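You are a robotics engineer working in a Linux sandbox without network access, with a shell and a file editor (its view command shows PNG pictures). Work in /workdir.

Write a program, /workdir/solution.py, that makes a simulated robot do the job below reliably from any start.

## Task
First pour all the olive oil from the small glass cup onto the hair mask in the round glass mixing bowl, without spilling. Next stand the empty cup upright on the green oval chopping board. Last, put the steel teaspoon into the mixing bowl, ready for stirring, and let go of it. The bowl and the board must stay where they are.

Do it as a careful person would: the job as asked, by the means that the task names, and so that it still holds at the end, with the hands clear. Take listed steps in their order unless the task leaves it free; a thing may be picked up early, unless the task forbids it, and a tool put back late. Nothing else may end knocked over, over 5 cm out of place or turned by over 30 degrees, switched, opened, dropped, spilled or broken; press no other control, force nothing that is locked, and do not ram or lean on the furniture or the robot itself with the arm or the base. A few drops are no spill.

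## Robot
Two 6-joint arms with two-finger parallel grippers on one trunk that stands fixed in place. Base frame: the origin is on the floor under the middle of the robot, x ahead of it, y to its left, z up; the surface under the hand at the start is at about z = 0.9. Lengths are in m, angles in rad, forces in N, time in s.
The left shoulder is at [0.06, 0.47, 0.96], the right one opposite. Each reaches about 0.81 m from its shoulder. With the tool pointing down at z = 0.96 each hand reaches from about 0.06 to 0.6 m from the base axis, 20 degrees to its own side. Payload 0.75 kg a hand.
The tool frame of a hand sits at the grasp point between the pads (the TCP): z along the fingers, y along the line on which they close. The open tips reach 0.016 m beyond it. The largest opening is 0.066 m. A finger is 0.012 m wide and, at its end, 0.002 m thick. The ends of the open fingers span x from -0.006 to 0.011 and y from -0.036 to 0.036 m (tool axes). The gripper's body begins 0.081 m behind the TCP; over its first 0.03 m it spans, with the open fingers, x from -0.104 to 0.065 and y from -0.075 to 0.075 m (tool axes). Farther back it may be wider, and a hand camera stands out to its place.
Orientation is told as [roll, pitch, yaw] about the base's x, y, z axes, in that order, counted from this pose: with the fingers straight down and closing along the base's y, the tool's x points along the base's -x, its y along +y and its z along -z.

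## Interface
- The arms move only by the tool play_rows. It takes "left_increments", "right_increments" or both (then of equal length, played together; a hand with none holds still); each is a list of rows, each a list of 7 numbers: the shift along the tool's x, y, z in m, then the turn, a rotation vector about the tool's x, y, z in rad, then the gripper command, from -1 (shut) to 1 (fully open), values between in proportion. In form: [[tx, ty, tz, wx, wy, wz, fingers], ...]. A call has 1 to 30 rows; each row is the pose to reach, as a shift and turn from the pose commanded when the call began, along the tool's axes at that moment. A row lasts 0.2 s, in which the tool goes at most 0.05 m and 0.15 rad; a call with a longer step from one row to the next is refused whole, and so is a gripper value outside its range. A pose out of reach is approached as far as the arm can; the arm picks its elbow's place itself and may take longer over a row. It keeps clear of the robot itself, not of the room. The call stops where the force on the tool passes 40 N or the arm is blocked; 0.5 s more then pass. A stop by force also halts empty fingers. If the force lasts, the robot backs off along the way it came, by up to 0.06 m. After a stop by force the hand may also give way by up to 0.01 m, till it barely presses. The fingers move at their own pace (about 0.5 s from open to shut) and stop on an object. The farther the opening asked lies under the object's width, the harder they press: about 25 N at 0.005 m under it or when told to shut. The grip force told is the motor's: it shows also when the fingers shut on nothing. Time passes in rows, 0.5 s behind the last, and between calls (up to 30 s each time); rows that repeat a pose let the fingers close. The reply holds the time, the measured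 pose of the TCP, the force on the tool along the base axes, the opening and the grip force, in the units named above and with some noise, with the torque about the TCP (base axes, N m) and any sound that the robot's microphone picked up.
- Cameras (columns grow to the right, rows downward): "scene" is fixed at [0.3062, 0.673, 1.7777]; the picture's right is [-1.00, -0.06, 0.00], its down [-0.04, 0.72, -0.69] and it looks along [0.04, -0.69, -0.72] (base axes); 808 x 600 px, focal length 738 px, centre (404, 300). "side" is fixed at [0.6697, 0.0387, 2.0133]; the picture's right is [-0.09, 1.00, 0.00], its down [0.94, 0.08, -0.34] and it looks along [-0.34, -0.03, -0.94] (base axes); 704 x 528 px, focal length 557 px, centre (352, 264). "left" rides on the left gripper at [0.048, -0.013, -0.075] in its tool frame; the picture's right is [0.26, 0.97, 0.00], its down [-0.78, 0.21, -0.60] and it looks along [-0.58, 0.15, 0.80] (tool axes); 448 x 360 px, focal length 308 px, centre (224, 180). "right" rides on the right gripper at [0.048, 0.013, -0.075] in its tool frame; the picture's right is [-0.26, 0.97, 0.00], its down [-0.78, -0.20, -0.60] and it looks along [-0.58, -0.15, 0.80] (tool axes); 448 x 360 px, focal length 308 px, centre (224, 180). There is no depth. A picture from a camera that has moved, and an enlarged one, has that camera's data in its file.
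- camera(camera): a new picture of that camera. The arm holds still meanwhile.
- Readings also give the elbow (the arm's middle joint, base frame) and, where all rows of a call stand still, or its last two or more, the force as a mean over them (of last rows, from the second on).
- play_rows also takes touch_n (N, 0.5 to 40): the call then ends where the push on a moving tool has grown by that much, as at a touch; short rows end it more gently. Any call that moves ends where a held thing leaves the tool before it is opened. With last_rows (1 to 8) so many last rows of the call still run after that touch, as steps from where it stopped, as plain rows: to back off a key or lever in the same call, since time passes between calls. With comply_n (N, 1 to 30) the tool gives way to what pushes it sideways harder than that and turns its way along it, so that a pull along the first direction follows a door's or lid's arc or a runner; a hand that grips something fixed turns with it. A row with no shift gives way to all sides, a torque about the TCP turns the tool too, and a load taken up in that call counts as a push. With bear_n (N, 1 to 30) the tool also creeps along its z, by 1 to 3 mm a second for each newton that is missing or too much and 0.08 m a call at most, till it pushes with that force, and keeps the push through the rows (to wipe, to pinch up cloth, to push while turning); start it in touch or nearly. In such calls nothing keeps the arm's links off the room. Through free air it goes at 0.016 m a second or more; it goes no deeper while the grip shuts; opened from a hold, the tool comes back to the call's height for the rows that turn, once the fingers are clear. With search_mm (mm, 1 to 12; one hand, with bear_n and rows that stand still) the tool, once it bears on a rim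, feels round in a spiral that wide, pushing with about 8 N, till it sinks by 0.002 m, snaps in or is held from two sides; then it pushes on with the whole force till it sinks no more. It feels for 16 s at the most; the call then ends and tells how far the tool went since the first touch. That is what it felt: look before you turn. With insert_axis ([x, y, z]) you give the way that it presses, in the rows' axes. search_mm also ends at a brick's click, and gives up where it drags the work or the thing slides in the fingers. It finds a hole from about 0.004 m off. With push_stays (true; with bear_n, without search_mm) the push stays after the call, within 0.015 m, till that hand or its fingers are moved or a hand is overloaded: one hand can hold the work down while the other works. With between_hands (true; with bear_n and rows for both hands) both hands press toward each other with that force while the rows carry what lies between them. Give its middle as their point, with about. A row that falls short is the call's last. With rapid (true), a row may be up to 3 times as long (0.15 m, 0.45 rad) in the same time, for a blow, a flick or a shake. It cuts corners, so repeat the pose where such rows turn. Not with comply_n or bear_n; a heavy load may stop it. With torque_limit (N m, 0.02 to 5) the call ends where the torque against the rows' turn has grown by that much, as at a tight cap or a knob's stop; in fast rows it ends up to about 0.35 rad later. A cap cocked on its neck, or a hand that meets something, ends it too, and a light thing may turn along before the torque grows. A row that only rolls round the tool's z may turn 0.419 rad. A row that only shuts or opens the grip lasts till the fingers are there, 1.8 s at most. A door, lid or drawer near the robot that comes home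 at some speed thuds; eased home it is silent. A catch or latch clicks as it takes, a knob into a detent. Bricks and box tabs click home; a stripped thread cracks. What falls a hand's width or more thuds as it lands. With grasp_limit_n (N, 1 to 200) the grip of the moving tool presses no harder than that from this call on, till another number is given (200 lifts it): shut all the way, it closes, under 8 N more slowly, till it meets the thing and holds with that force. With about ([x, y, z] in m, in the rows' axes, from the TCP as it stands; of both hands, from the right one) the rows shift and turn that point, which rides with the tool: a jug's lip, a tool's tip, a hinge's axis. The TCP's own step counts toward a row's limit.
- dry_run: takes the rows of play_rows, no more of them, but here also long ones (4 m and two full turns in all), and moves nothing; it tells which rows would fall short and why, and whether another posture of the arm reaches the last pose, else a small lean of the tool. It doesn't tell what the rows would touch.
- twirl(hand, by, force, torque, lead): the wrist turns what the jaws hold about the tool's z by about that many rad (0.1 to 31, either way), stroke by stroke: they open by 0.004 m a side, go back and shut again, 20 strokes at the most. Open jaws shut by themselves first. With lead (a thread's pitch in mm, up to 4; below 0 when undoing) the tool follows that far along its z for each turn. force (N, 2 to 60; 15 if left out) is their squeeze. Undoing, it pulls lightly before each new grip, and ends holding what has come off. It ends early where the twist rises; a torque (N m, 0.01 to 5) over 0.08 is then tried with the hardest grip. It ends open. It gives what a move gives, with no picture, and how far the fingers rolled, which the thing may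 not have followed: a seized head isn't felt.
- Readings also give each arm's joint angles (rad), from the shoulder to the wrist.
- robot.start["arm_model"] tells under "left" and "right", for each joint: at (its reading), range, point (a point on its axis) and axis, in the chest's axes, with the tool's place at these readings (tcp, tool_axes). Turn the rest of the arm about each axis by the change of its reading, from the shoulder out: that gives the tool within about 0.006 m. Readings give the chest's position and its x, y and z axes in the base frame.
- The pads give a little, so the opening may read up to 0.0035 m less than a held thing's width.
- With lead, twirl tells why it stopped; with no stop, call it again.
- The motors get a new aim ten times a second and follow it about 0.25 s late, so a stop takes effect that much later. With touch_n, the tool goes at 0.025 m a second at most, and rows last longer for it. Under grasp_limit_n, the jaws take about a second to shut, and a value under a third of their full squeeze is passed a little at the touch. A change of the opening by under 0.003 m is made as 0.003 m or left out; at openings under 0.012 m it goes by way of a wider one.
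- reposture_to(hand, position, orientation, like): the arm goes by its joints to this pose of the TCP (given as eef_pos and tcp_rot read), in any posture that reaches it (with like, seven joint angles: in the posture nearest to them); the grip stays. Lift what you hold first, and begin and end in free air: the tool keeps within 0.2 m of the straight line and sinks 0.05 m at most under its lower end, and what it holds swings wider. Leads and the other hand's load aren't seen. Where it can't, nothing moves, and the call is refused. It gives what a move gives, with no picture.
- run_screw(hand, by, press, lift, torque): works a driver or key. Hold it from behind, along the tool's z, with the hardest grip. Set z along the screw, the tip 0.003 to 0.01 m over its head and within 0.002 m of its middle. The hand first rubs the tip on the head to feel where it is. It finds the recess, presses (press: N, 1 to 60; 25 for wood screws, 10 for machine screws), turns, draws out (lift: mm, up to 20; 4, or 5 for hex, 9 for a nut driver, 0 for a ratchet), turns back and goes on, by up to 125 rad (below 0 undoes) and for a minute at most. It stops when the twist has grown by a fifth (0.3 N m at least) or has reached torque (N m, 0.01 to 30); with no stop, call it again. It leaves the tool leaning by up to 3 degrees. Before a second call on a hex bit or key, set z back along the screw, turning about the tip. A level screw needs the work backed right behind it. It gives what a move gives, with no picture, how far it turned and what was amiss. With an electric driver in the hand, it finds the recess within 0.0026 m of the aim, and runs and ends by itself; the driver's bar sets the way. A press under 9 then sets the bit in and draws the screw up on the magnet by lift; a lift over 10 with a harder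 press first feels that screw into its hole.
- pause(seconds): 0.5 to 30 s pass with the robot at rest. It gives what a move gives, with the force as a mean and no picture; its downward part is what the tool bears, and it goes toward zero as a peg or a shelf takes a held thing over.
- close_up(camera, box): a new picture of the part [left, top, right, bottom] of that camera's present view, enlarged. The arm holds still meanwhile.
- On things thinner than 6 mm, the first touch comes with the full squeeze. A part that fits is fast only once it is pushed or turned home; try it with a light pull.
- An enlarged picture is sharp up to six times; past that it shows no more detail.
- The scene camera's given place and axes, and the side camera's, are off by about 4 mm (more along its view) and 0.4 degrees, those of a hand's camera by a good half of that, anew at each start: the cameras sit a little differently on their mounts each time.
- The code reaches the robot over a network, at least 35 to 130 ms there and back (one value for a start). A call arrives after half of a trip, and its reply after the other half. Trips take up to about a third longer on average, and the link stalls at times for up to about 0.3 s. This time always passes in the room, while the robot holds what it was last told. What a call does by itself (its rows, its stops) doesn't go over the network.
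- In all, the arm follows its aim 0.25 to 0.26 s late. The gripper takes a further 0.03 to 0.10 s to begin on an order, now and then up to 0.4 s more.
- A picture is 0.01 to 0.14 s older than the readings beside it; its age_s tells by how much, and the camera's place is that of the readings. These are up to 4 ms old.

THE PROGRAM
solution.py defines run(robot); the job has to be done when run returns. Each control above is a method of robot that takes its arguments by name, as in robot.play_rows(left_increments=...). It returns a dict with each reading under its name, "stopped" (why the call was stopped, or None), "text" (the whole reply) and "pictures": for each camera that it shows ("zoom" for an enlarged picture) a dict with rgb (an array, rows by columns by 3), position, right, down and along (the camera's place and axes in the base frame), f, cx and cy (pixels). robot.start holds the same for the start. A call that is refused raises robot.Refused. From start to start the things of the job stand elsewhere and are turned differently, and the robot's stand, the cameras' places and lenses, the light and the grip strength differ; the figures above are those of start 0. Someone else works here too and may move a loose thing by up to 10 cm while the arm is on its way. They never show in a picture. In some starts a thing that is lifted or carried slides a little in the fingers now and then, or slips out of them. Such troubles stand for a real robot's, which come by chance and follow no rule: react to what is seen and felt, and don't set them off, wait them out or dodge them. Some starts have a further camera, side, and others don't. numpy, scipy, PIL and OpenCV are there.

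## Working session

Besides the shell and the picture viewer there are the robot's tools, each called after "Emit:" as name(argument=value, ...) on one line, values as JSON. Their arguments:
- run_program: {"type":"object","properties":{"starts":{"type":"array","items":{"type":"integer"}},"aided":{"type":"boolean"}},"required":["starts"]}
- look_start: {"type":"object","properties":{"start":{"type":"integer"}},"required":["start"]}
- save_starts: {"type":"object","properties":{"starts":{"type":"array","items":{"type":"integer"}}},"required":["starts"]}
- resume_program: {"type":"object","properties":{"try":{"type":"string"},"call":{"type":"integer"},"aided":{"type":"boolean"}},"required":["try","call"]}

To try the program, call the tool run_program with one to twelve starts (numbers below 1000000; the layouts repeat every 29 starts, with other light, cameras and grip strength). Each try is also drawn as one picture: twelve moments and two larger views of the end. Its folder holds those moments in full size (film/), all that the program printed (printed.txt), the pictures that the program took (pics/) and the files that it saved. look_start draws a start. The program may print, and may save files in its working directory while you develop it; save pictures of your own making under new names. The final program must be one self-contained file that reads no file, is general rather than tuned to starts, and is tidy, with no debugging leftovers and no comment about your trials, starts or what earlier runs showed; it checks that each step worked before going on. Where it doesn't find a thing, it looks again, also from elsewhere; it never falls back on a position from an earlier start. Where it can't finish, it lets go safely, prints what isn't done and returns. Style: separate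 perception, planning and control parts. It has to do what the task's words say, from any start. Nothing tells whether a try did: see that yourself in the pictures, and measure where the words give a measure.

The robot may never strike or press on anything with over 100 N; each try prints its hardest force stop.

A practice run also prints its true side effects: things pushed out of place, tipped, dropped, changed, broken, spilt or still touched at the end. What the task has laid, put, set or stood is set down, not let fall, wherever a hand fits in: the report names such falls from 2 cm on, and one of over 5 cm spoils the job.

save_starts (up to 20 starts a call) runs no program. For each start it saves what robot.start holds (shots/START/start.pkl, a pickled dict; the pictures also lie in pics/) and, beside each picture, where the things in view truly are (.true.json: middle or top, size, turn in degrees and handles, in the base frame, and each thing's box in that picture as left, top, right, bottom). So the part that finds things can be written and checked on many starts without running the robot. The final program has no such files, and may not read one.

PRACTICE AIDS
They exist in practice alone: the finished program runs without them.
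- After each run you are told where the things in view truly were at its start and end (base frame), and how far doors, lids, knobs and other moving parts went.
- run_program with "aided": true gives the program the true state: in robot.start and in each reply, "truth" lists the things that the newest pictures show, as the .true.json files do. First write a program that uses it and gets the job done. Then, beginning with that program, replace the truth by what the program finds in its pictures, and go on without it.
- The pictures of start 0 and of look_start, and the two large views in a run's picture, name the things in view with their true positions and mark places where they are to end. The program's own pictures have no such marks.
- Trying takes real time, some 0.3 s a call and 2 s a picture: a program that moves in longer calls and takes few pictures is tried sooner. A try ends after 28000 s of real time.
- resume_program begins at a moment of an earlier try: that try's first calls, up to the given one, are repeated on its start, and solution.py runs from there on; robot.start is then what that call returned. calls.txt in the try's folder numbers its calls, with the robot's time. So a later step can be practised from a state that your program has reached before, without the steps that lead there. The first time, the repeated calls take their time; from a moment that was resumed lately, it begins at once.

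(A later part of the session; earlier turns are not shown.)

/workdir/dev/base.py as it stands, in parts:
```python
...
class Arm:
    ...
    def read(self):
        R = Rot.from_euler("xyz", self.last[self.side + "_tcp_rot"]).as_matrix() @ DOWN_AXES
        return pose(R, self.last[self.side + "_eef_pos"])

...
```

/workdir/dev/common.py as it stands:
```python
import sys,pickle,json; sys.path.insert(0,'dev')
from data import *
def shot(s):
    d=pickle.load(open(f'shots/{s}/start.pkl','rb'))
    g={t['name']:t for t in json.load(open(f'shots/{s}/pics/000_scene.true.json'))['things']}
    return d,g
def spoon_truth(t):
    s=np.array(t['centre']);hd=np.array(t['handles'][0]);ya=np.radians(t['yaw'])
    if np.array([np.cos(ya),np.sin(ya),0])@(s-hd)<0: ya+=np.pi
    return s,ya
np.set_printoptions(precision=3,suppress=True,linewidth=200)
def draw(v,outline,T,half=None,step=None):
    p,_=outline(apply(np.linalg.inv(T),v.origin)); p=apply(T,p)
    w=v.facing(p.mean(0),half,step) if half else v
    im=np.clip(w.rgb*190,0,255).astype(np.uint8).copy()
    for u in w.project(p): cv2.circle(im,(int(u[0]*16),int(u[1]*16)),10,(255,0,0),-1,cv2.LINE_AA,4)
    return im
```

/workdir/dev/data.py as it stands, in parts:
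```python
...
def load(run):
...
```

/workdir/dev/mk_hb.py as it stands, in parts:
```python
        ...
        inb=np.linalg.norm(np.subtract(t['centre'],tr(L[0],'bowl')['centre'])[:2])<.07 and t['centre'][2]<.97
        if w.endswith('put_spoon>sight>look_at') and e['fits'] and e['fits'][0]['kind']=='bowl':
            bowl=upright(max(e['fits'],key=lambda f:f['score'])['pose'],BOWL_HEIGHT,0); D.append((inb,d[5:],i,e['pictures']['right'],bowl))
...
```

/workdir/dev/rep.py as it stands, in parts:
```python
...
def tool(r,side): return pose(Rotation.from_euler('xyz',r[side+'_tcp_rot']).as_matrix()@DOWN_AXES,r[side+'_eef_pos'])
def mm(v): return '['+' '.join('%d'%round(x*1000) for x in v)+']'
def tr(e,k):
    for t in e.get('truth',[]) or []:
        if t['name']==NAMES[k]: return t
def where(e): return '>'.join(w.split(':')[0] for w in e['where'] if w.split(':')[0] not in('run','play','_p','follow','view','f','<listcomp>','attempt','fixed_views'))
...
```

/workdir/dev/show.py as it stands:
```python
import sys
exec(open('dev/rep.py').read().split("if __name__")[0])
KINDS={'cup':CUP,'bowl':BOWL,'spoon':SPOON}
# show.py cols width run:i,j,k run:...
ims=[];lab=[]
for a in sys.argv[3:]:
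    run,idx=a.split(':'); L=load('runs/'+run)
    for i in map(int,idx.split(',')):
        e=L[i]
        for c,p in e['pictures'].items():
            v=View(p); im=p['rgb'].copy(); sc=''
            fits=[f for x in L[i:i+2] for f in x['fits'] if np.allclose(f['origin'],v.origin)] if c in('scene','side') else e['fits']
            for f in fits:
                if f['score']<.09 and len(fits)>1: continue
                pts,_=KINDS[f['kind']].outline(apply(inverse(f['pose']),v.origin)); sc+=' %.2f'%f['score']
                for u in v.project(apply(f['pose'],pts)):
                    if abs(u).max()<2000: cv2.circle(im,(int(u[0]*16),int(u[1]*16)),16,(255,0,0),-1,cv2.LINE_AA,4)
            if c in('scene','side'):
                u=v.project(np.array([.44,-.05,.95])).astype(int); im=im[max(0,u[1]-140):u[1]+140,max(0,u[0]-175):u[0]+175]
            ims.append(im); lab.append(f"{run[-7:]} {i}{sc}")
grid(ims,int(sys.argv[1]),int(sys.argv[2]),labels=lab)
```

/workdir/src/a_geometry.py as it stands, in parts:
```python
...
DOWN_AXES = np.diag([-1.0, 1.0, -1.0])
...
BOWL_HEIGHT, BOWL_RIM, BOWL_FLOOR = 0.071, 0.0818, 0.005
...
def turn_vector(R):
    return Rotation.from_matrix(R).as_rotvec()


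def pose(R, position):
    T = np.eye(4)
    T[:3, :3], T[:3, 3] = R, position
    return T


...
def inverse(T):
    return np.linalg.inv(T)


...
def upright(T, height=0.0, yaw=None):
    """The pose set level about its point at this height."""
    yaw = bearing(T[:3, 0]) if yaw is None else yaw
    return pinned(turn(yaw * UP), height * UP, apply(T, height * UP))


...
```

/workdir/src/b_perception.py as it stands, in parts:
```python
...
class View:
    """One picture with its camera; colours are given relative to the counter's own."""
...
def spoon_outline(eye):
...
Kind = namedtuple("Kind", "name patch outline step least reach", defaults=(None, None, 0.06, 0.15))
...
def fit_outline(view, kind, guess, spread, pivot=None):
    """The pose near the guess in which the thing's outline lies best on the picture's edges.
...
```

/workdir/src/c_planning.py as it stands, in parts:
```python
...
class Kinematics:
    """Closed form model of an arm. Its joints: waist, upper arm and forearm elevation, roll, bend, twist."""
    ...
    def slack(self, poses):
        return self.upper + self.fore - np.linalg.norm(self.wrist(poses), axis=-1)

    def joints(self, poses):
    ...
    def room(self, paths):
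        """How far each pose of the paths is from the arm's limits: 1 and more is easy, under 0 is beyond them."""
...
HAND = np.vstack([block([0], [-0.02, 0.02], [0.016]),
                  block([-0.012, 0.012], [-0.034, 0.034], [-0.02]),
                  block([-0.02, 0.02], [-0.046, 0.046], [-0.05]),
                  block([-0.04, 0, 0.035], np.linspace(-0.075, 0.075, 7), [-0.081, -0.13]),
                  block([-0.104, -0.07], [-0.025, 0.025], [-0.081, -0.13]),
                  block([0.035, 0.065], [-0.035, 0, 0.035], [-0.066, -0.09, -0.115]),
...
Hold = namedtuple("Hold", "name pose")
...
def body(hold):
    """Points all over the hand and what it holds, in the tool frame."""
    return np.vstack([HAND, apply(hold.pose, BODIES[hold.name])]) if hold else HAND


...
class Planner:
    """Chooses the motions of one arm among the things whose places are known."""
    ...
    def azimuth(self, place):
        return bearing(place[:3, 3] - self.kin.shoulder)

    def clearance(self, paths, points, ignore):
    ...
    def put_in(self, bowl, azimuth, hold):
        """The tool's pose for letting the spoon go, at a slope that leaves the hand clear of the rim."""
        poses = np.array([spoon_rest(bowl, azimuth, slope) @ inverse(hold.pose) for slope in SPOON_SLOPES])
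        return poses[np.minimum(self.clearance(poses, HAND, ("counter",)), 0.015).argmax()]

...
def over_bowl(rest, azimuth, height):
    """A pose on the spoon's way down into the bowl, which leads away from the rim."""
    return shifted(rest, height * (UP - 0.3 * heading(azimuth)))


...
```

```bash
cd /workdir; cat dev/t_cp.py; python3 dev/t_cp.py 029_start120 316; python3 dev/show.py 3 500 029_start120:315,317,318,319,238,329; python3 - <<'EOF'
import pickle
L=pickle.load(open('runs/029_start120/log.pkl','rb'))
for i in (100,235,316): print(L[i]['text'][:900]); print([t for t in L[i]['truth'] if t['name'] in('teaspoon','glass mixing bowl')]); print()
EOF
```

```text
import sys
exec(open('dev/rep.py').read().split("if __name__")[0])
L=pickle.load(open(f'runs/{sys.argv[1]}/log.pkl','rb')); i=int(sys.argv[2])
prev=[e for e in L[:i] if 'aim' in e][-1]; e=L[i]; side=e['side']
hold=Hold(*prev['hold']); f=[f for x in L[:i] for f in x['fits'] if f['kind']==hold.name][-1]; hold=Hold(hold.name,inverse(tool(prev,side))@f['pose'])
K=Kinematics(L[0]['arm_model'][side],np.array(L[0]['chest position']))
b=[tr(x,'bowl') for x in L[:i] if tr(x,'bowl')][-1]
P=Planner(K,{'bowl':pose(np.eye(3),[*b['centre'][:2],.9])}); lag=prev['aim'][:3,3]-tool(prev,side)[:3,3]; print('lag',mm(lag),'t',prev['t'],e['t'],'rows',len(e['kw'][side+'_increments']),'known bowl',mm(prev['places']['bowl'][:3,3]))
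for k,r in enumerate(e['kw'][side+'_increments']):
    T=shifted(prev['aim']@pose(turn(r[3:6]),r[:3]),-lag)
    print(k,mm(T[:3,3]),'clear %.0f'%(1000*P.clearance(T[None],body(hold),('counter',))[0]),'low',mm([apply(T@hold.pose,BODIES[hold.name])[:,2].min()]),K.joints(T[None])[0].round(2))
print(e['text'][:900])
lag [2 1 13] t 413.6 420.1 rows 27 known bowl [470 9 902]
0 [332 -157 957] clear 72 low [942] [ 0.91  1.09 -0.26 -0.11  1.4  -0.76]
1 [329 -160 959] clear 75 low [943] [ 0.91  1.11 -0.26 -0.11  1.4  -0.76]
2 [325 -164 962] clear 81 low [946] [ 0.91  1.13 -0.26 -0.11  1.4  -0.75]
3 [320 -170 965] clear 88 low [950] [ 0.91  1.16 -0.26 -0.11  1.4  -0.74]
4 [316 -174 966] clear 90 low [951] [ 0.91  1.18 -0.26 -0.1   1.4  -0.7 ]
5 [317 -172 966] clear 86 low [952] [ 0.9   1.17 -0.26 -0.08  1.39 -0.65]
6 [323 -166 966] clear 80 low [953] [ 0.89  1.15 -0.25 -0.06  1.38 -0.6 ]
7 [331 -156 966] clear 77 low [950] [ 0.88  1.13 -0.24 -0.04  1.37 -0.55]
8 [339 -146 976] clear 63 low [956] [ 0.87  1.12 -0.2  -0.01  1.37 -0.5 ]
9 [347 -136 988] clear 51 low [965] [ 0.86  1.11 -0.15  0.01  1.38 -0.47]
10 [355 -127 1001] clear 45 low [975] [ 0.85  1.1  -0.11  0.02  1.39 -0.43]
11 [365 -115 1012] clear 47 low [982] [ 0.84  1.08 -0.07  0.04  1.38 -0.39]
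12 [376 -102 1022] clear 51 low [986] [ 0.84  1.07 -0.04  0.06  1.35 -0.34]
13 [388 -88 1022] clear 45 low [982] [ 0.84  1.05 -0.03  0.07  1.28 -0.3 ]
14 [397 -76 1034] clear 50 low [989] [ 0.84  1.03  0.    0.07  1.26 -0.26]
15 [409 -62 1037] clear 51 low [987] [ 0.84  1.01  0.01  0.07  1.19 -0.21]
16 [419 -50 1045] clear 46 low [992] [ 0.84  0.99  0.03  0.07  1.16 -0.17]
17 [427 -41 1058] clear 46 low [1002] [ 0.84  0.97  0.07  0.06  1.15 -0.14]
18 [435 -31 1069] clear 44 low [1010] [ 0.85  0.95  0.11  0.05  1.15 -0.11]
19 [444 -21 1077] clear 45 low [1016] [ 0.85  0.92  0.14  0.04  1.14 -0.08]
20 [453 -11 1080] clear 46 low [1017] [ 0.86  0.88  0.16  0.03  1.12 -0.06]
21 [460 -2 1078] clear 44 low [1014] [ 0.86  0.85  0.17  0.02  1.11 -0.04]
22 [467 6 1074] clear 43 low [1009] [ 0.86  0.81  0.17  0.01  1.09 -0.03]
23 [472 12 1070] clear 45 low [1005] [ 0.86  0.79  0.17  0.01  1.09 -0.02]
24 [476 16 1068] clear 47 low [1002] [ 0.86  0.76  0.18  0.    1.08 -0.02]
25 [478 19 1066] clear 49 low [1000] [ 0.86  0.75  0.18  0.    1.08 -0.02]
26 [479 20 1065] clear 50 low [999] [ 0.86  0.74  0.18  0.    1.08 -0.01]
t: 420.1
left_eef_pos: [0.3007, 0.4707, 1.1569]
left_tcp_rot: [0.004, 0.007, -0.004]
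left_contact_force: [0.2, 1.4, -0.4]
left_torque: [0.01, 0.0, 0.0]
left_grip_width: 0.066
left_gripper_force: 0.2
left_joint angles: [0.0, -0.337, 0.0, 1.59, -0.003, 1.895, -0.005]
left_elbow: [0.0171, 0.4699, 1.2629]
right_eef_pos: [0.4766, 0.0206, 1.0806]
right_tcp_rot: [-0.002, -0.67, 0.88]
right_contact_force: [-17.3, -20.5, -8.7]
right_torque: [-0.16, 0.21, 0.08]
right_grip_width: 0.0058
right_gripper_force: 26.5
right_joint angles: [0.864, 0.649, 0.0, 0.67, 0.009, 1.152, -0.017]
right_elbow: [0.2091, -0.2962, 1.1631]
right joints allow a turn about the tool's z of: [2.967, -2.967]
chest position: [-0.0, 0.0001, 0.96]
chest axes: [[1.0, 0.0, 0.0001], [0.0, 1.0, 0.0], [-0.0001, 0.0, 1.0]]
t: 151.2
left_eef_pos: [0.3011, 0.4707, 1.1569]
left_tcp_rot: [0.002, 0.003, -0.004]
left_contact_force: [4.0, -0.4, 5.3]
left_torque: [0.0, 0.26, 0.0]
left_grip_width: 0.066
left_gripper_force: 0.2
left_joint angles: [-0.002, -0.337, 0.0, 1.59, -0.002, 1.892, -0.007]
left_elbow: [0.0171, 0.4699, 1.2629]
right_eef_pos: [0.4234, -0.1237, 1.0308]
right_tcp_rot: [-0.049, -0.199, 1.866]
right_contact_force: [2.4, 2.4, 2.1]
right_torque: [0.0, 0.03, -0.01]
right_grip_width: 0.0
right_gripper_force: 21.3
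right_joint angles: [0.696, 0.421, 0.0, 1.093, 0.162, 1.504, -1.166]
right_elbow: [0.196, -0.3559, 1.2091]
right joints allow a turn about the tool's z of: [4.189, -1.745]
chest position: [0.0001, 0.0001, 0.96]
chest axes: [[1.0, 0.0, 0.0], [0.0, 1.0, 0.0], [0.0, 0.0, 1.0]]
stopped in row 24 (right hand): the held thing left the tool; the commanded pose is now the measured one
[{'name': 'glass mixing bowl', 'centre': [0.47, 0.0, 0.936], 'size': [0.168, 0.166, 0.071], 'yaw': -90.0, 'tilt': 0, 'foot_top_z': [0.9, 0.971]}, {'name': 'teaspoon', 'centre': [0.393, -0.09, 0.907], 'size': [0.14, 0.029, 0.014], 'yaw': -63.0, 'tilt': 5, 'foot_top_z': [0.899, 0.915], 'handles': [[0.385, -0.073, 0.907]]}]

t: 312.6
left_eef_pos: [0.3007, 0.4707, 1.1569]
left_tcp_rot: [0.004, 0.007, -0.004]
left_contact_force: [0.1, -0.1, 0.0]
left_torque: [0.01, 0.0, 0.03]
left_grip_width: 0.066
left_gripper_force: 0.1
left_joint angles: [0.0, -0.337, 0.0, 1.59, -0.003, 1.895, -0.005]
left_elbow: [0.0171, 0.4699, 1.2629]
right_eef_pos: [0.4766, 0.0197, 1.084]
right_tcp_rot: [0.012, -0.747, 0.869]
right_contact_force: [-16.4, -18.6, -8.2]
right_torque: [-0.24, 0.2, 0.03]
right_grip_width: 0.002
right_gripper_force: 27.1
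right_joint angles: [0.86, 0.567, 0.0, 0.838, 0.023, 0.991, -0.019]
right_elbow: [0.198, -0.3101, 1.1811]
right joints allow a turn about the tool's z of: [2.967, -2.967]
chest position: [0.0001, 0.0001, 0.96]
chest axes: [[1.0, 0.0, 0.0], [0.0, 1.0, 0.0], [0.0, 0.0, 1.0]]
[{'name': 'glass mixing bowl', 'centre': [0.47, 0.0, 0.936], 'size': [0.168, 0.166, 0.071], 'yaw': -90.0, 'tilt': 0, 'foot_top_z': [0.9, 0.971]}, {'name': 'teaspoon', 'centre': [0.473, 0.02, 1.063], 'size': [0.14, 0.029, 0.014], 'yaw': -148.0, 'tilt': 97, 'foot_top_z': [0.999, 1.126], 'handles': [[0.483, 0.026, 1.078]]}]

t: 420.1
left_eef_pos: [0.3007, 0.4707, 1.1569]
left_tcp_rot: [0.004, 0.007, -0.004]
left_contact_force: [0.2, 1.4, -0.4]
left_torque: [0.01, 0.0, 0.0]
left_grip_width: 0.066
left_gripper_force: 0.2
left_joint angles: [0.0, -0.337, 0.0, 1.59, -0.003, 1.895, -0.005]
left_elbow: [0.0171, 0.4699, 1.2629]
right_eef_pos: [0.4766, 0.0206, 1.0806]
right_tcp_rot: [-0.002, -0.67, 0.88]
right_contact_force: [-17.3, -20.5, -8.7]
right_torque: [-0.16, 0.21, 0.08]
right_grip_width: 0.0058
right_gripper_force: 26.5
right_joint angles: [0.864, 0.649, 0.0, 0.67, 0.009, 1.152, -0.017]
right_elbow: [0.2091, -0.2962, 1.1631]
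right joints allow a turn about the tool's z of: [2.967, -2.967]
chest position: [-0.0, 0.0001, 0.96]
chest axes: [[1.0, 0.0, 0.0001], [0.0, 1.0, 0.0], [-0.0001, 0.0, 1.0]]
[{'name': 'glass mixing bowl', 'centre': [0.575, 0.093, 0.95], 'size': [0.168, 0.166, 0.071], 'yaw': -98.0, 'tilt': 35, 'foot_top_z': [0.853, 1.047]}, {'name': 'teaspoon', 'centre': [0.496, 0.041, 1.039], 'size': [0.14, 0.029, 0.014], 'yaw': 49.0, 'tilt': 123, 'foot_top_z': [0.976, 1.101], 'handles': [[0.489, 0.034, 1.055]]}]
```

View /workdir/dev/t.png

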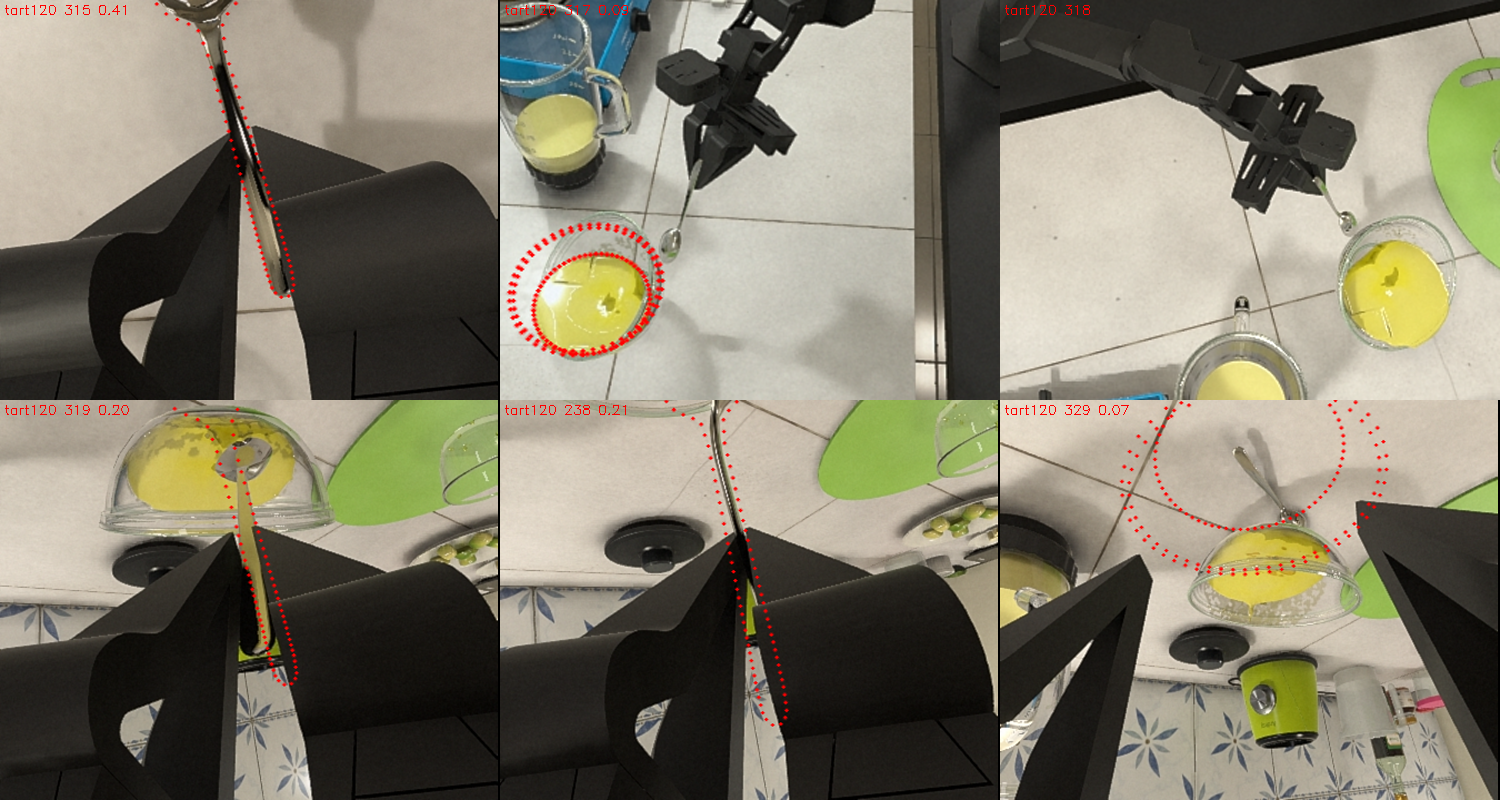

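```bash
cd /workdir; cat runs/029_start124/printed.txt; python3 dev/rep.py 029_start124 92 185 | cut -c1-200 | grep -v 'touch_down\|straddle' | sed 's/put_spoon>//' | head -60; cat > dev/t_hs.py <<'EOF'
import sys,glob,re
exec(open('dev/rep.py').read().split("if __name__")[0])
a=[];b=[]
for d in sorted(glob.glob('runs/0*/log.pkl')):
    if d[5:8]<'018': continue
    L=pickle.load(open(d,'rb'))
    if 'where' not in L[-1]: continue
    for i,e in enumerate(L):
        w=where(e)
        if w.endswith('check_hold') and e['kw'].get('camera')=='right' and e['fits']:
            f=e['fits'][0]; (a if 'take_spoon' in w else b).append((round(f['score'],2),round(f['seen'],2),d[5:-8],i,round(1000*e['right_grip_width'],1)))
print(len(a),sorted(a)[:14]); print(len(b),sorted(b)[:14])
EOF
python3 dev/t_hs.py
```

```text
trouble at 99 no free way to put the spoon in
trouble at 104 no free way to put the spoon in
trouble at 171 a pose was out of reach
trouble at 177 no free way to put the spoon in
trouble at 181 no free way to put the spoon in
Done: the oil is poured, the cup stands on the board, the teaspoon is in the bowl.
96 spoon>take_spoon>grasp>set_fingers  t143 [436 -285 917] lag[1 1 2] w5.3 Fz0 | [431 -293 907] tilt 1 z[900 915]
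97 take_spoon>rise>reach  t145 [434 -286 943] lag[3 2 16] w5.3 Fz-10 | [429 -294 934] tilt 2 z[925 943]
98 take_spoon>rise>reach  t146 [436 -285 956] lag[2 2 17] w5.3 Fz-10 | [432 -293 947] tilt 1 z[939 954]
99 take_spoon>check_hold right {spoon 0.43 0.37 [430 -292 937] d[3 4 -4] r[ 4 -3  1]} no free way to put the spoon in
100 step_back>rise>reach  t148 [438 -284 986] lag[1 1 17] w5.3 Fz-10 | [433 -292 977] tilt 1 z[970 984]
101 survey scene
102 survey side {bowl 0.18 1.00 [526 -54 971] d[-3 -1 1] r[0 0 0]} {bowl 0.10 0.68 [745 -216 970] d[8 1 0] r[0 0 0]} {bowl 0.19 1.00 [523 -47 971] d[-2 2 1] r[ 0  0 -3]}
103 sight>look_at>travel  t154 [439 -125 1113] lag[1 2 4] w5.3 Fz-13 | [438 -131 1099] tilt 25 z[1062 1136]
104 sight>look_at right {bowl 0.22 0.59 [521 -46 976] d[5 4 6] r[ 1 -2 -3]} no free way to put the spoon in
105 step_back>set_back>carry  t158 [438 -281 962] lag[-1 -2 -2] w5.3 Fz2 | [434 -289 953] tilt 2 z[944 962]
120 _back>set_back>release>set_fingers  t175 [436 -282 916] lag[1 -2 0] w31.5 Fz2 | [433 -291 907] tilt 0 z[900 914]
121 step_back>set_back>rise>reach  t178 [436 -284 969] lag[1 1 17] w32.2 Fz-9 | [433 -291 907] tilt 0 z[900 914]
122 step_back>set_back>rise>reach  t179 [437 -283 987] lag[0 2 16] w32.2 Fz-10 | [433 -291 907] tilt 0 z[900 914]
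123 spoon_in_bowl>travel  t181 [453 -112 1096] lag[1 3 8] w66.1 Fz-9 | [433 -291 907] tilt 0 z[900 914]
124 spoon_in_bowl right {bowl 0.24 0.72 [520 -46 977] d[0 0 1] r[-1  1 -2]}
125 spoon_in_bowl>travel  t183 [429 -133 1112] lag[-3 -1 11] w66.1 Fz-13 | [433 -291 907] tilt 0 z[900 914]
126 spoon_in_bowl right {bowl 0.21 0.91 [521 -46 977] d[0 0 1] r[ 0  1 -1]}
127 survey scene
128 survey side {bowl 0.18 1.00 [526 -54 971] d[-3 -1 1] r[ 0  0 -1]} {bowl 0.10 0.68 [744 -216 970] d[3 1 0] r[0 0 0]} {bowl 0.20 0.86 [522 -47 971] d[1 -2 1] r[0 0 0]} {spoon 0.28 1.00 [43
129 sight>look_at>travel  t188 [439 -124 1113] lag[0 1 3] w66.1 Fz-14 | [433 -291 907] tilt 0 z[900 914]
130 sight>look_at right {bowl 0.22 0.93 [520 -46 976] d[-7 -4 6] r[ 0 -2 -1]}
131 pproach_spoon>sight>look_at>travel  t192 [350 -337 1037] lag[-2 0 4] w66.1 Fz6 | [433 -291 907] tilt 0 z[900 914]
132 spoon>approach_spoon>sight>look_at right {spoon 0.22 1.00 [434 -290 903] d[0 -1 3] r[ 2 -1  0]} {spoon 0.19 0.46 [341 -353 929] d[-26 -9 29] r[ 0 -2  0]}
133 n>take_spoon>approach_spoon>travel  t195 [417 -311 1024] lag[1 2 2] w66.1 Fz-8 | [433 -291 907] tilt 0 z[900 914]
134 >take_spoon>approach_spoon>recheck right {spoon 0.14 1.00 [434 -291 901] d[0 -1 1] r[ 1 -1  1]}
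135 ut_spoon>take_spoon>approach_spoon  t197 [442 -281 987] lag[3 3 1] w31.8 Fz-4 | [433 -291 907] tilt 0 z[900 914]
136 on>take_spoon>approach_spoon>reach  t199 [448 -276 950] lag[-1 0 -4] w31.8 Fz6 | [433 -291 907] tilt 0 z[900 914]
137 on>take_spoon>approach_spoon>reach  t200 [445 -279 944] lag[-3 0 -2] w31.8 Fz3 | [433 -291 907] tilt 0 z[900 914]
138 >take_spoon>approach_spoon>recheck right {spoon 0.19 0.62 [428 -289 900] d[-6 1 0] r[ 1 -1 -2]}
139 on>take_spoon>approach_spoon>reach  t202 [436 -280 925] lag[-1 1 1] w31.8 Fz4 | [433 -291 907] tilt 0 z[900 914]
140 on>take_spoon>approach_spoon>reach  t203 [437 -280 924] lag[0 2 5] w31.8 Fz1 | [433 -291 907] tilt 0 z[900 914]
162 spoon>take_spoon>grasp>set_fingers  t222 [437 -280 916] lag[1 1 5] w5.3 Fz-1 | [431 -290 907] tilt 6 z[899 916]
163 take_spoon>rise>reach  t224 [436 -281 943] lag[2 2 18] w5.3 Fz-11 | [430 -291 934] tilt 5 z[924 944]
164 take_spoon>rise>reach  t226 [438 -280 958] lag[0 2 17] w5.3 Fz-9 | [432 -290 949] tilt 5 z[940 957]
165 take_spoon>check_hold right {spoon 0.44 0.35 [429 -289 941] d[1 2 -1] r[ 2 -1  1]}
166 lean_spoon>carry  t232 [534 -34 1080] lag[-1 1 6] w5.3 Fz-15 | [537 -40 1062] tilt 45 z[1007 1118]
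167 lean_spoon>bowl_shift scene
168 lean_spoon>bowl_shift side {bowl 0.18 1.00 [526 -53 972] d[0 1 1] r[ 0  0 -1]} {bowl 0.17 1.00 [526 -54 971] d[-1 -1 1] r[ 0  0 -1]} {bowl 0.18 1.00 [527 -53 972] d[1 1 1] r[ 0  0 -1]} {
169 lean_spoon>check_hold right {spoon 0.41 0.37 [539 -30 1058] d[2 3 -1] r[ 5 -7  2]}
170 lean_spoon>reach  t237 [539 -29 1042] lag[0 0 0] w5.3 Fz-4 | [539 -37 1025] tilt 39 z[974 1075]
171 lean_spoon>reach  t238 [538 -29 1041] lag[0 0 0] w5.3 Fz1 | [537 -37 1023] tilt 39 z[973 1073] a pose was out of reach
172 step_back>rise>reach  t240 [511 -54 1051] lag[-2 -2 20] w5.3 Fz11 | [512 -60 1034] tilt 37 z[986 1082]
173 step_back>rise>reach  t241 [509 -56 1068] lag[-3 -1 23] w5.3 Fz5 | [511 -62 1052] tilt 39 z[1002 1102]
174 survey scene
175 survey side {bowl 0.18 1.00 [527 -52 972] d[-2 1 2] r[0 0 0]} {bowl 0.10 0.68 [744 -216 970] d[3 1 0] r[0 0 0]} {bowl 0.20 0.56 [522 -47 971] d[1 -6 1] r[ 0  0 -3]}
176 sight>look_at>travel  t246 [444 -125 1110] lag[-1 -2 6] w5.3 Fz6 | [443 -133 1095] tilt 25 z[1058 1132]
177 sight>look_at right {bowl 0.22 0.60 [520 -46 976] d[0 1 6] r[ 0 -2  0]} no free way to put the spoon in
178 survey scene
179 survey side {bowl 0.18 1.00 [526 -54 971] d[-3 -1 1] r[0 0 0]} {bowl 0.10 0.68 [744 -216 970] d[3 1 0] r[0 0 0]} {bowl 0.19 0.86 [522 -47 971] d[1 -2 1] r[ 0  0 -1]}
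180 sight>look_at>travel  t249 [442 -123 1108] lag[-2 0 9] w5.3 Fz13 | [440 -131 1093] tilt 25 z[1057 1130]
181 sight>look_at right {bowl 0.23 0.59 [520 -46 976] d[1 0 6] r[ 1 -3 -4]} no free way to put the spoon in
182 step_back>set_back>carry  t254 [434 -279 971] lag[1 -1 -6] w5.3 Fz7 | [428 -289 962] tilt 6 z[951 972]Traceback (most recent call last):
  File "/workdir/dev/t_hs.py", line 11, in <module>
    f=e['fits'][0]; (a if 'take_spoon' in w else b).append((round(f['score'],2),round(f['seen'],2),d[5:-8],i,round(1000*e['right_grip_width'],1)))
                                                                                                                        ~^^^^^^^^^^^^^^^^^^^^
KeyError: 'right_grip_width'
```

```bash
cd /workdir; sed -i "s/round(1000\*e\['right_grip_width'\],1)/round(1000*L[i-1].get('right_grip_width',0),1)/" dev/t_hs.py; python3 dev/t_hs.py; cat > dev/t_az.py <<'EOF'
import sys
exec(open('dev/rep.py').read().split("if __name__")[0])
L=pickle.load(open(f'runs/{sys.argv[1]}/log.pkl','rb')); i=int(sys.argv[2])
prev=[e for e in L[:i+1] if 'aim' in e][-1]
f=[f for x in L[:i+1] for f in x['fits'] if f['kind']=='spoon'][-1]; hold=Hold('spoon',inverse(tool(prev,'right'))@f['pose'])
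bowl=upright([f for x in L[:i+1] for f in x['fits'] if f['kind']=='bowl' and x['kw'].get('camera')=='right'][-1]['pose'],BOWL_HEIGHT,0)
K=Kinematics(L[0]['arm_model']['right'],np.array(L[0]['chest position'])); P=Planner(K,prev['places'])
print(K.upper,K.fore,K.hand,{k:mm(v[:3,3]) for k,v in prev['places'].items()},mm(bowl[:3,3]), np.degrees(turn_vector(hold.pose[:3,:3]@DOWN_AXES)),mm(hold.pose[:3,3]))
for yaw in np.linspace(-1.8,1.8,13):
    az=P.azimuth(bowl)+yaw
    path=np.array([over_bowl(P.put_in(bowl,az,hold),az,h) for h in (0,.04,.1)])
    print('%.1f'%yaw,'room',K.room(path).round(2),'slack',mm(K.slack(path)),'clear',mm(P.clearance(path,body(hold),('counter','bowl'))),'bowl',mm(P.clearance(path,HAND,('counter',))),K.joints(path)[0].round(2))
EOF
python3 dev/t_az.py 029_start124 99; python3 dev/t_az.py 029_start124 165;  python3 dev/t_az.py 029_start124 169
```

```text
105 [(0.18, np.float64(0.2), '020_start47', 459, 5.5), (0.19, np.float64(0.35), '019_start45', 237, 5.5), (0.21, np.float64(0.3), '022_start106', 145, 7.0), (0.23, np.float64(0.19), '019_start47', 56, 5.5), (0.24, np.float64(0.24), '020_start47', 429, 5.9), (0.25, np.float64(0.19), '018_start23', 93, 5.3), (0.25, np.float64(0.24), '020_start47', 254, 5.5), (0.25, np.float64(0.47), '020_start49', 384, 6.0), (0.26, np.float64(0.37), '019_start46', 382, 5.3), (0.27, np.float64(0.23), '019_start47', 391, 5.5), (0.27, np.float64(0.35), '020_start46', 305, 5.3), (0.27, np.float64(0.52), '019_start45', 92, 6.4), (0.29, np.float64(0.28), '025_start106', 59, 5.9), (0.29, np.float64(0.3), '019_start49', 76, 6.0)]
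42 [(0.2, np.float64(0.3), '029_start120', 319, 0), (0.21, np.float64(0.27), '029_start120', 238, 0), (0.27, np.float64(0.39), '027_start106', 157, 0), (0.28, np.float64(0.2), '018_start23', 98, 0), (0.32, np.float64(0.38), '018_start25', 119, 0), (0.33, np.float64(0.35), '029_start113', 110, 0), (0.34, np.float64(0.31), '022_start108', 96, 0), (0.34, np.float64(0.35), '028_start115', 135, 0), (0.35, np.float64(0.32), '024_start102', 105, 0), (0.35, np.float64(0.38), '021_start71', 106, 0), (0.36, np.float64(0.35), '021_start62', 99, 0), (0.36, np.float64(0.35), '022_start105', 131, 0), (0.36, np.float64(0.36), '029_start124', 238, 0), (0.36, np.float64(0.37), '025_start106', 62, 0)]
0.3058255221527464 0.3000055666150213 0.19970833733222054 {'bowl': '[523 -46 907]', 'board': '[523 288 900]', 'cup': '[527 291 908]', 'jug': '[737 -181 900]', 'spoon': '[434 -290 901]'} [520 -46 907] [-21.403   0.61  178.029] [7 0 21]
-1.8 room [-2.   -2.46 -3.26] slack [-66 -82 -110] clear [60 72 92] bowl [19 46 104] [ 0.84  0.28  0.28 -0.58  1.99  1.71]
-1.5 room [-1.47 -1.85 -2.53] slack [-48 -61 -85] clear [55 67 84] bowl [20 46 105] [ 0.85  0.29  0.29 -0.59  1.84  1.45]
-1.2 room [-0.94 -1.23 -1.79] slack [-29 -39 -59] clear [53 65 83] bowl [21 47 105] [ 0.85  0.3   0.3  -0.55  1.69  1.2 ]
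-0.9 room [-0.44 -0.65 -1.1 ] slack [-11 -19 -35] clear [57 71 89] bowl [21 47 105] [ 0.83  0.31  0.31 -0.47  1.55  0.93]
-0.6 room [-0.04 -0.18 -0.54] slack [3 -2 -15] clear [67 77 101] bowl [21 47 105] [ 0.81  0.41  0.22 -0.35  1.35  0.68]
-0.3 room [ 0.22  0.13 -0.17] slack [12 8 -2] clear [66 74 97] bowl [21 47 97] [ 0.78  0.52  0.12 -0.2   1.16  0.38]
-0.0 room [ 0.32  0.24 -0.04] slack [15 12 3] clear [65 68 86] bowl [20 46 86] [ 0.75  0.55  0.1  -0.01  1.11  0.02]
0.3 room [ 0.24  0.14 -0.16] slack [12 9 -2] clear [71 71 76] bowl [19 46 76] [ 0.71  0.52  0.12  0.19  1.16 -0.35]
0.6 room [-0.01 -0.15 -0.51] slack [4 -1 -14] clear [59 58 59] bowl [19 46 59] [ 0.68  0.43  0.21  0.34  1.33 -0.66]
0.9 room [-0.4  -0.61 -1.06] slack [-10 -17 -33] clear [51 44 48] bowl [18 44 48] [ 0.66  0.31  0.31  0.46  1.54 -0.91]
1.2 room [-0.89 -1.18 -1.75] slack [-27 -37 -57] clear [55 45 47] bowl [17 45 47] [ 0.64  0.3   0.3   0.54  1.68 -1.17]
1.5 room [-1.42 -1.8  -2.49] slack [-46 -59 -83] clear [50 51 38] bowl [17 44 38] [ 0.64  0.29  0.29  0.59  1.83 -1.43]
1.8 room [-1.96 -2.42 -3.22] slack [-64 -81 -109] clear [40 52 43] bowl [16 44 43] [ 0.64  0.28  0.28  0.59  1.98 -1.68]
0.3058255221527464 0.3000055666150213 0.19970833733222054 {'bowl': '[523 -46 906]', 'board': '[523 288 900]', 'cup': '[527 291 908]', 'jug': '[737 -181 900]', 'spoon': '[434 -290 903]'} [520 -46 906] [-17.221   0.897 178.458] [10 1 18]
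-1.8 room [-2.   -2.45 -3.24] slack [-66 -82 -109] clear [62 75 92] bowl [16 43 103] [ 0.85  0.27  0.27 -0.63  2.    1.7 ]
-1.5 room [-1.43 -1.8  -2.47] slack [-46 -59 -83] clear [55 67 84] bowl [16 44 103] [ 0.86  0.28  0.28 -0.63  1.83  1.45]
-1.2 room [-0.85 -1.13 -1.69] slack [-26 -36 -55] clear [53 65 83] bowl [17 44 103] [ 0.85  0.29  0.29 -0.59  1.67  1.21]
-0.9 room [-0.32 -0.52 -0.96] slack [-7 -14 -30] clear [60 73 89] bowl [18 45 104] [ 0.84  0.3   0.3  -0.51  1.52  0.95]
-0.6 room [ 0.11 -0.02 -0.37] slack [8 3 -9] clear [68 79 101] bowl [18 45 104] [ 0.82  0.47  0.15 -0.39  1.25  0.72]
-0.3 room [0.4  0.31 0.02] slack [18 15 5] clear [67 74 97] bowl [18 45 97] [ 0.78  0.56  0.07 -0.23  1.07  0.41]
-0.0 room [0.5  0.43 0.16] slack [22 19 10] clear [65 68 85] bowl [17 44 85] [ 0.75  0.58  0.05 -0.01  1.01  0.02]
0.3 room [0.41 0.33 0.04] slack [19 15 5] clear [70 70 74] bowl [16 44 74] [ 0.71  0.56  0.06  0.21  1.06 -0.37]
0.6 room [ 0.14  0.01 -0.34] slack [9 4 -8] clear [59 57 58] bowl [15 43 58] [ 0.67  0.48  0.14  0.38  1.22 -0.69]
0.9 room [-0.07 -0.28 -0.72] slack [1 -6 -21] clear [45 39 45] bowl [17 39 45] [ 0.63  0.37  0.23  0.55  1.42 -0.97]
1.2 room [-0.69 -0.98 -1.54] slack [-20 -30 -50] clear [44 37 41] bowl [17 37 41] [ 0.62  0.29  0.29  0.64  1.65 -1.19]
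1.5 room [-1.37 -1.73 -2.41] slack [-44 -57 -80] clear [28 45 29] bowl [16 45 29] [ 0.61  0.28  0.28  0.69  1.82 -1.43]
1.8 room [-2.03 -2.48 -3.27] slack [-67 -83 -110] clear [18 38 34] bowl [16 38 34] [ 0.62  0.27  0.27  0.69  1.99 -1.67]
0.3058255221527464 0.3000055666150213 0.19970833733222054 {'bowl': '[523 -46 906]', 'board': '[523 288 900]', 'cup': '[527 291 908]', 'jug': '[737 -181 900]', 'spoon': '[434 -290 903]'} [520 -46 906] [-30.359   1.756 175.121] [8 1 21]
-1.8 room [-1.93 -2.4  -3.21] slack [-64 -80 -108] clear [49 60 92] bowl [18 45 104] [ 0.81  0.3   0.3  -0.48  1.99  1.74]
-1.5 room [-1.57 -1.95 -2.65] slack [-51 -64 -89] clear [41 55 84] bowl [19 46 103] [ 0.82  0.31  0.31 -0.48  1.86  1.47]
-1.2 room [-1.21 -1.5  -2.07] slack [-38 -48 -68] clear [44 58 83] bowl [19 46 104] [ 0.81  0.31  0.31 -0.45  1.74  1.21]
-0.9 room [-0.87 -1.08 -1.54] slack [-27 -34 -50] clear [42 55 89] bowl [20 47 102] [ 0.8   0.32  0.32 -0.38  1.62  0.93]
-0.6 room [-0.6  -0.75 -1.11] slack [-17 -22 -35] clear [55 64 101] bowl [20 47 105] [ 0.79  0.33  0.33 -0.28  1.53  0.65]
-0.3 room [-0.42 -0.52 -0.83] slack [-11 -14 -25] clear [59 66 90] bowl [19 46 90] [ 0.77  0.33  0.33 -0.16  1.47  0.35]
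-0.0 room [-0.35 -0.44 -0.72] slack [-8 -11 -21] clear [61 64 82] bowl [19 46 82] [ 0.75  0.33  0.33 -0.01  1.44  0.05]
0.3 room [-0.4 -0.5 -0.8] slack [-10 -14 -24] clear [70 70 76] bowl [18 46 76] [ 0.72  0.33  0.33  0.13  1.46 -0.26]
0.6 room [-0.56 -0.7  -1.07] slack [-16 -21 -33] clear [62 60 61] bowl [17 45 61] [ 0.7   0.33  0.33  0.26  1.51 -0.56]
0.9 room [-0.81 -1.03 -1.48] slack [-24 -32 -48] clear [57 50 53] bowl [16 45 53] [ 0.69  0.32  0.32  0.36  1.6  -0.85]
1.2 room [-1.14 -1.43 -2.  ] slack [-36 -46 -66] clear [65 54 58] bowl [16 44 58] [ 0.68  0.32  0.32  0.44  1.71 -1.12]
1.5 room [-1.5  -1.88 -2.58] slack [-48 -62 -86] clear [71 60 52] bowl [15 44 52] [ 0.67  0.31  0.31  0.48  1.84 -1.39]
1.8 room [-1.95 -2.42 -3.23] slack [-64 -81 -109] clear [54 60 49] bowl [18 47 49] [ 0.66  0.3   0.3   0.53  1.97 -1.66]
```

```bash
cd /workdir; cat dev/common.py | head -50; cat dev/x_drop.py; cat dev/x_resume.py; cat dev/t_plan.py; cat dev/ed.py
```

```text
import sys,pickle,json; sys.path.insert(0,'dev')
from data import *
def shot(s):
    d=pickle.load(open(f'shots/{s}/start.pkl','rb'))
    g={t['name']:t for t in json.load(open(f'shots/{s}/pics/000_scene.true.json'))['things']}
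    return d,g
def spoon_truth(t):
    s=np.array(t['centre']);hd=np.array(t['handles'][0]);ya=np.radians(t['yaw'])
    if np.array([np.cos(ya),np.sin(ya),0])@(s-hd)<0: ya+=np.pi
    return s,ya
np.set_printoptions(precision=3,suppress=True,linewidth=200)
def draw(v,outline,T,half=None,step=None):
    p,_=outline(apply(np.linalg.inv(T),v.origin)); p=apply(T,p)
    w=v.facing(p.mean(0),half,step) if half else v
    im=np.clip(w.rgb*190,0,255).astype(np.uint8).copy()
    for u in w.project(p): cv2.circle(im,(int(u[0]*16),int(u[1]*16)),10,(255,0,0),-1,cv2.LINE_AA,4)
    return im

def _run(robot):
    job = Job(robot); arm = job.right
    job.survey(BOWL, BOARD, CUP, SPOON)
    rnd = np.random.default_rng(int(abs(job.places["bowl"][1, 3]) * 1e5))
    bowl = upright(job.sight(arm, BOWL), BOWL_HEIGHT, 0)
    def pick():
        job.survey(SPOON); job.take_spoon()
    for k in range(9):
        n = len(LOG)
        why = job.attempt(pick, arm)
        if why:
            print("FAILED", k, why); break
        for _ in range(20):
            a = rnd.uniform(-2.3, -1.4)
            p = bowl[:3, 3] + rnd.uniform(0.125, 0.24) * heading(a)
            if p[0] < 0.34 or p[0] > 0.5: continue
            T = pose(turn(rnd.uniform(-np.pi, np.pi) * UP) @ turn([0, rnd.uniform(0, 0.5), 0]), [p[0], p[1], 0.9 + rnd.uniform(0.05, 0.12)]) @ inverse(arm.hold.pose)
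            if arm.plan.kin.room(T[None])[0] < 0.8 or arm.plan.clearance(T[None], body(arm.hold), ("spoon",))[0] < 0.02: continue
            try:
                arm.carry(T); arm.release(0.012)
                arm.plan.places["spoon"] = pose(np.eye(3), [*arm.tool[:2, 3], TABLE_Z])
            except Trouble as t:
                if arm.hold: continue
            break
        job.step_back(arm, False)
    job.attempt(lambda: job.withdraw(arm), arm)

import json
def _run(robot):
    robot.start.setdefault("arm_model", json.loads('{"left": {"at": [0.00122, -0.3379, 0.0, 1.58458, -0.0014, 1.90049, -0.00367], "range": [[-3.05433, 3.05433], [-1.81514, 1.22173], [0.0, 0.0], [0.03491, 3.10669], [-3.05433, 3.05433], [-1.8326, 2.19911], [-3.05433, 3.05433]], "point": [[0.06, 0.47, -0.048], [0.06, 0.47, 0.0], [0.06, 0.47, 0.0], [0.0167, 0.4701, 0.3028], [0.2063, 0.4698, 0.3665], [0.3011, 0.4697, 0.3983], [0.3005, 0.4699, 0.2936]], "axis": [[0.0, 0.0, -1.0], [0.0012, 1.0, 0.0], [0.0, 0.0, 0.0], [0.0012, 1.0, 0.0], [-0.9479, 0.0011, -0.3184], [0.0007, 1.0, 0.0013], [0.0057, -0.0013, 1.0]], "slides": [false, false, false, false, false, false, false], "tcp": [0.3, 0.47, 0.1986], "tool_axes": [[-1.0, 0.0036, 0.0049], [0.0036, 1.0, 0.0013], [-0.0049, 0.0013, -1.0]]}, "right": {"at": [-0.00017, -0.33632, 0.0, 1.58284, 0.00122, 1.90119, -0.00349], "range": [[-3.05433, 3.05433], [-1.81514, 1.22173], [0.0, 0.0], [0.03491, 3.10669], [-3.05433, 3.05433], [-1.8326, 2.19911], [-3.05433, 3.05433]], "point": [[0.06, -0.47, -0.0481], [0.06, -0.47, 0.0], [0.06, -0.47, 0.0], [0.0172, -0.47, 0.3028], [0.2068, -0.47, 0.3666], [0.3015, -0.47, 0.3984], [0.3009, -0.4699, 0.2937]], "axis": [[0.0, 0.0, 1.0], [0.0002, 1.0, 0.0], [0.0, 0.0, 0.0], [0.0002, 1.0, 0.0], [0.9479, -0.0002, 0.3187], [-0.0002, 1.0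, 0.0011], [-0.006, 0.0011, -1.0]], "slides": [false, false, false, false, false, false, false], "tcp": [0.3004, -0.4698, 0.1987], "tool_axes": [[-1.0, -0.0029, 0.0052], [-0.0029, 1.0, 0.0011], [-0.0052, 0.0011, -1.0]]}}'))
    robot.start.setdefault("chest position", [-0.0001, -0.0001, 0.9598])
    robot.start["pictures"] = {"scene": None}
    job = Job(robot); arm = job.right
    arm.opening = 0; arm.pickup = arm.tool
    job.survey(BOWL, BOARD, SPOON); job.step_back(arm, False)
    print(job.attempt(job.put_spoon, arm))
for f in 'a_geometry c_planning'.split(): exec(open(f'src/{f}.py').read())
exec(open('dev/common.py').read())
import time
def info(P,c,hold):
    c=np.array(c); low=[apply(T@hold.pose,BODIES[hold.name])[:,2].min()-.9 for T in c]
    q=P.kin.joints(c)
    return f"room {P.kin.room(c).min():.1f} clr {P.clearance(c,body(hold),(hold.name,'counter')).min()*1000:.0f} low {min(low)*1000:.0f}/{np.median(low)*1000:.0f}/{max(low)*1000:.0f} dq {np.abs(np.diff(q,axis=0)).max():.2f}"
for s in range(29):
    d,g=shot(s)
    P=lambda n,yaw=0:pose(turn(yaw*UP),[*g[n]['centre'][:2],.9])
    sp,ya=spoon_truth(g['teaspoon'])
    places=dict(cup=P('small glass cup'),bowl=P('glass mixing bowl'),board=P('oval chopping board'),spoon=P('teaspoon',ya)); places['jug']=shifted(places['board'],[.213,-.455,0])
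    K={a:Kinematics(d['arm_model'][a],np.array(d['chest position'])) for a in('left','right')}
    L,R=Planner(K['left'],places),Planner(K['right'],places)
    t=time.time(); out=f'{s}'
    try:
        pinch,az=L.cup_pinch(places['cup'],places['bowl']); G=pose(turn(az*UP),places['cup'][:3,3])@pinch; hold=Hold('cup',inverse(pinch))
        path=L.pour(places['bowl'],hold); r=L.kin.room(np.array(path)); C=path[0]@hold.pose
        out+=f" pour {r.min():.1f}@{r.argmin()} lip {np.linalg.norm((apply(C,CUP_LIP)-places['bowl'][:3,3])[:2])*1000:.0f} lean {np.degrees(np.arccos(min(1,C[2,2]))):.0f}"
        for dp in (-.2,.2):
            h2=Hold('cup',pose(turn([0,dp,0]),[0,0,0])@hold.pose); p2=L.pour(places['bowl'],h2); C2=p2[0]@h2.pose
            out+=f" [{L.kin.room(np.array(p2)).min():.1f} {np.linalg.norm((apply(C2,CUP_LIP)-places['bowl'][:3,3])[:2])*1000:.0f} {np.degrees(np.arccos(min(1,C2[2,2]))):.0f} sd{L.kin.room(L.set_down(places['board'],h2)[None])[0]:.1f}]"
        out+=" | "+info(L,L.carry(L.above(G,.04),path[0],hold),hold)
        T=L.set_down(places['board'],hold); out+=" | "+info(L,L.carry(path[0],shifted(T,.06*UP),hold),hold)
        places['cup']=places['board']
        pn=R.spoon_pinch(places['spoon'],.07); sp=pn.pose; out+=f" {pn.x} {pn.square} {turn_vector(sp[:3,:3]@hand_axes(np.pi,0).T).round(2)}"; G=places['spoon']@sp; hs=Hold('spoon',inverse(sp))
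        a=R.spoon_azimuth(places['bowl'],hs); T0=R.put_in(places['bowl'],a,hs); T=over_bowl(T0,a,.09); out+=' slope %.0f gap %.0f'%(np.degrees(np.arcsin(-(T0@hs.pose)[2,0])),1000*R.clearance(T0[None],HAND,('counter',))[0])
        out+=" | "+info(R,R.carry(R.above(G,.04),T,hs),hs)
        R.carry(T,shifted(G,.04*UP),hs); R.carry(shifted(G,.04*UP),shifted(G,.04*UP),hs)
    except Trouble as e: out+=' !!'+str(e)
    print(out,'%.1fs'%(time.time()-t))
def sub(p,*pairs):
    s=open(p).read()
    for a,b in pairs:
        assert s.count(a)==1,(p,a,s.count(a)); s=s.replace(a,b)
    open(p,'w').write(s)
def between(p,a,b,new):
    s=open(p).read(); i=s.index(a); j=s.index(b,i) if b else len(s)
    open(p,'w').write(s[:i]+new+s[j:])
```

```bash
cd /workdir; cat > dev/t_neck.py <<'EOF'
import sys,glob,re
exec(open('dev/rep.py').read().split("if __name__")[0])
def neck(eye):
    p,t=spoon_outline(eye); k=(p[:,0]>0.005)&(p[:,0]<0.045); return p[k],t[k]
NECK=Kind('spoon',None,neck,0.0007)
R=[]
for d in sorted(glob.glob('runs/0*/log.pkl')):
    if d[5:8]<'018': continue
    L=pickle.load(open(d,'rb'))
    if 'where' not in L[-1]: continue
    idx=[i for i,e in enumerate(L) if where(e).endswith('check_hold') and e['kw'].get('camera')=='right' and e['fits']]
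    if not idx: continue
    try: L=load(d[:-8])
    except Exception as x: print(d,x); continue
    for i in idx:
        e=L[i]; f=e['fits'][0]; prev=[x for x in L[:i] if 'aim' in x][-1]; T=tool(prev,'right')
        g=fit_outline(View(e['pictures']['right']),NECK,f['pose'],(0.002,0.0005,0.001,0.01,0.03,0.01),T)
        t=tr(prev,'spoon'); exp=np.degrees(np.arccos(f['pose'][2,2]))
        R.append((round(g.score,2),round(float(g.seen),2),round(f['score'],2),d[5:-8],i,'low' if 'take_spoon' in where(e) else 'bowl',t and t['tilt'],round(exp),round(1000*prev['right_grip_width'],1)))
R.sort()
for r in R[:30]: print(*r)
print(len(R)); print(sorted(r[1] for r in R)[:20])
EOF
python3 dev/t_neck.py
```

```text
runs/027_start106/log.pkl 'NoneType' object is not subscriptable
0.13 0.41 0.24 020_start47 429 low 18 9 5.9
0.13 0.53 0.19 019_start45 237 low 22 16 5.5
0.13 0.59 0.25 020_start49 384 low 177 6 6.0
0.16 0.41 0.35 028_start116 99 low 0 1 6.1
0.16 0.5 0.2 029_start120 319 bowl 123 44 5.8
0.16 0.56 0.27 019_start45 92 low 165 5 6.4
0.17 0.56 0.34 020_start49 146 low 18 2 5.5
0.17 0.62 0.27 020_start46 305 low 14 16 5.3
0.18 0.69 0.26 019_start46 382 low 21 4 5.3
0.19 0.94 0.21 022_start106 145 low 9 25 7.0
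0.2 0.44 0.35 019_start45 295 low 18 1 5.6
0.2 0.44 0.35 029_start123 97 low 1 3 5.9
0.2 0.47 0.3 020_start49 467 low 178 14 6.0
0.2 0.56 0.21 029_start120 238 bowl 97 66 2.0
0.2 0.69 0.18 020_start47 459 low 34 9 5.5
0.21 0.5 0.35 019_start45 391 low 16 0 5.5
0.21 0.69 0.31 018_start25 115 low 19 11 5.6
0.22 0.41 0.29 019_start49 76 low 176 0 6.0
0.22 0.44 0.3 020_start46 73 low 176 4 5.9
0.22 0.47 0.34 029_start120 99 low 3 2 6.1
0.22 0.53 0.35 018_start44 86 low 1 1 6.1
0.22 0.56 0.25 020_start47 254 low 8 2 5.5
0.23 0.44 0.36 024_start102 102 low 2 1 5.7
0.23 0.47 0.3 020_start46 148 low 178 3 5.6
0.23 0.47 0.32 021_start65 100 low 0 2 5.9
0.23 0.56 0.37 021_start72 98 low 0 2 5.7
0.24 0.44 0.32 020_start46 233 low 3 1 5.9
0.24 0.5 0.3 029_start113 106 low 14 1 5.4
0.24 0.5 0.36 021_start62 94 low 2 3 5.7
0.24 0.59 0.32 019_start46 177 low 5 2 5.6
144
[0.41, 0.41, 0.41, 0.41, 0.41, 0.41, 0.44, 0.44, 0.44, 0.44, 0.44, 0.44, 0.44, 0.44, 0.44, 0.44, 0.44, 0.47, 0.47, 0.47][ WARN:0@20.081] global loadsave.cpp:275 findDecoder imread_('runs/027_start106/pics/000_scene.png'): can't open/read file: check file path/integrity
```

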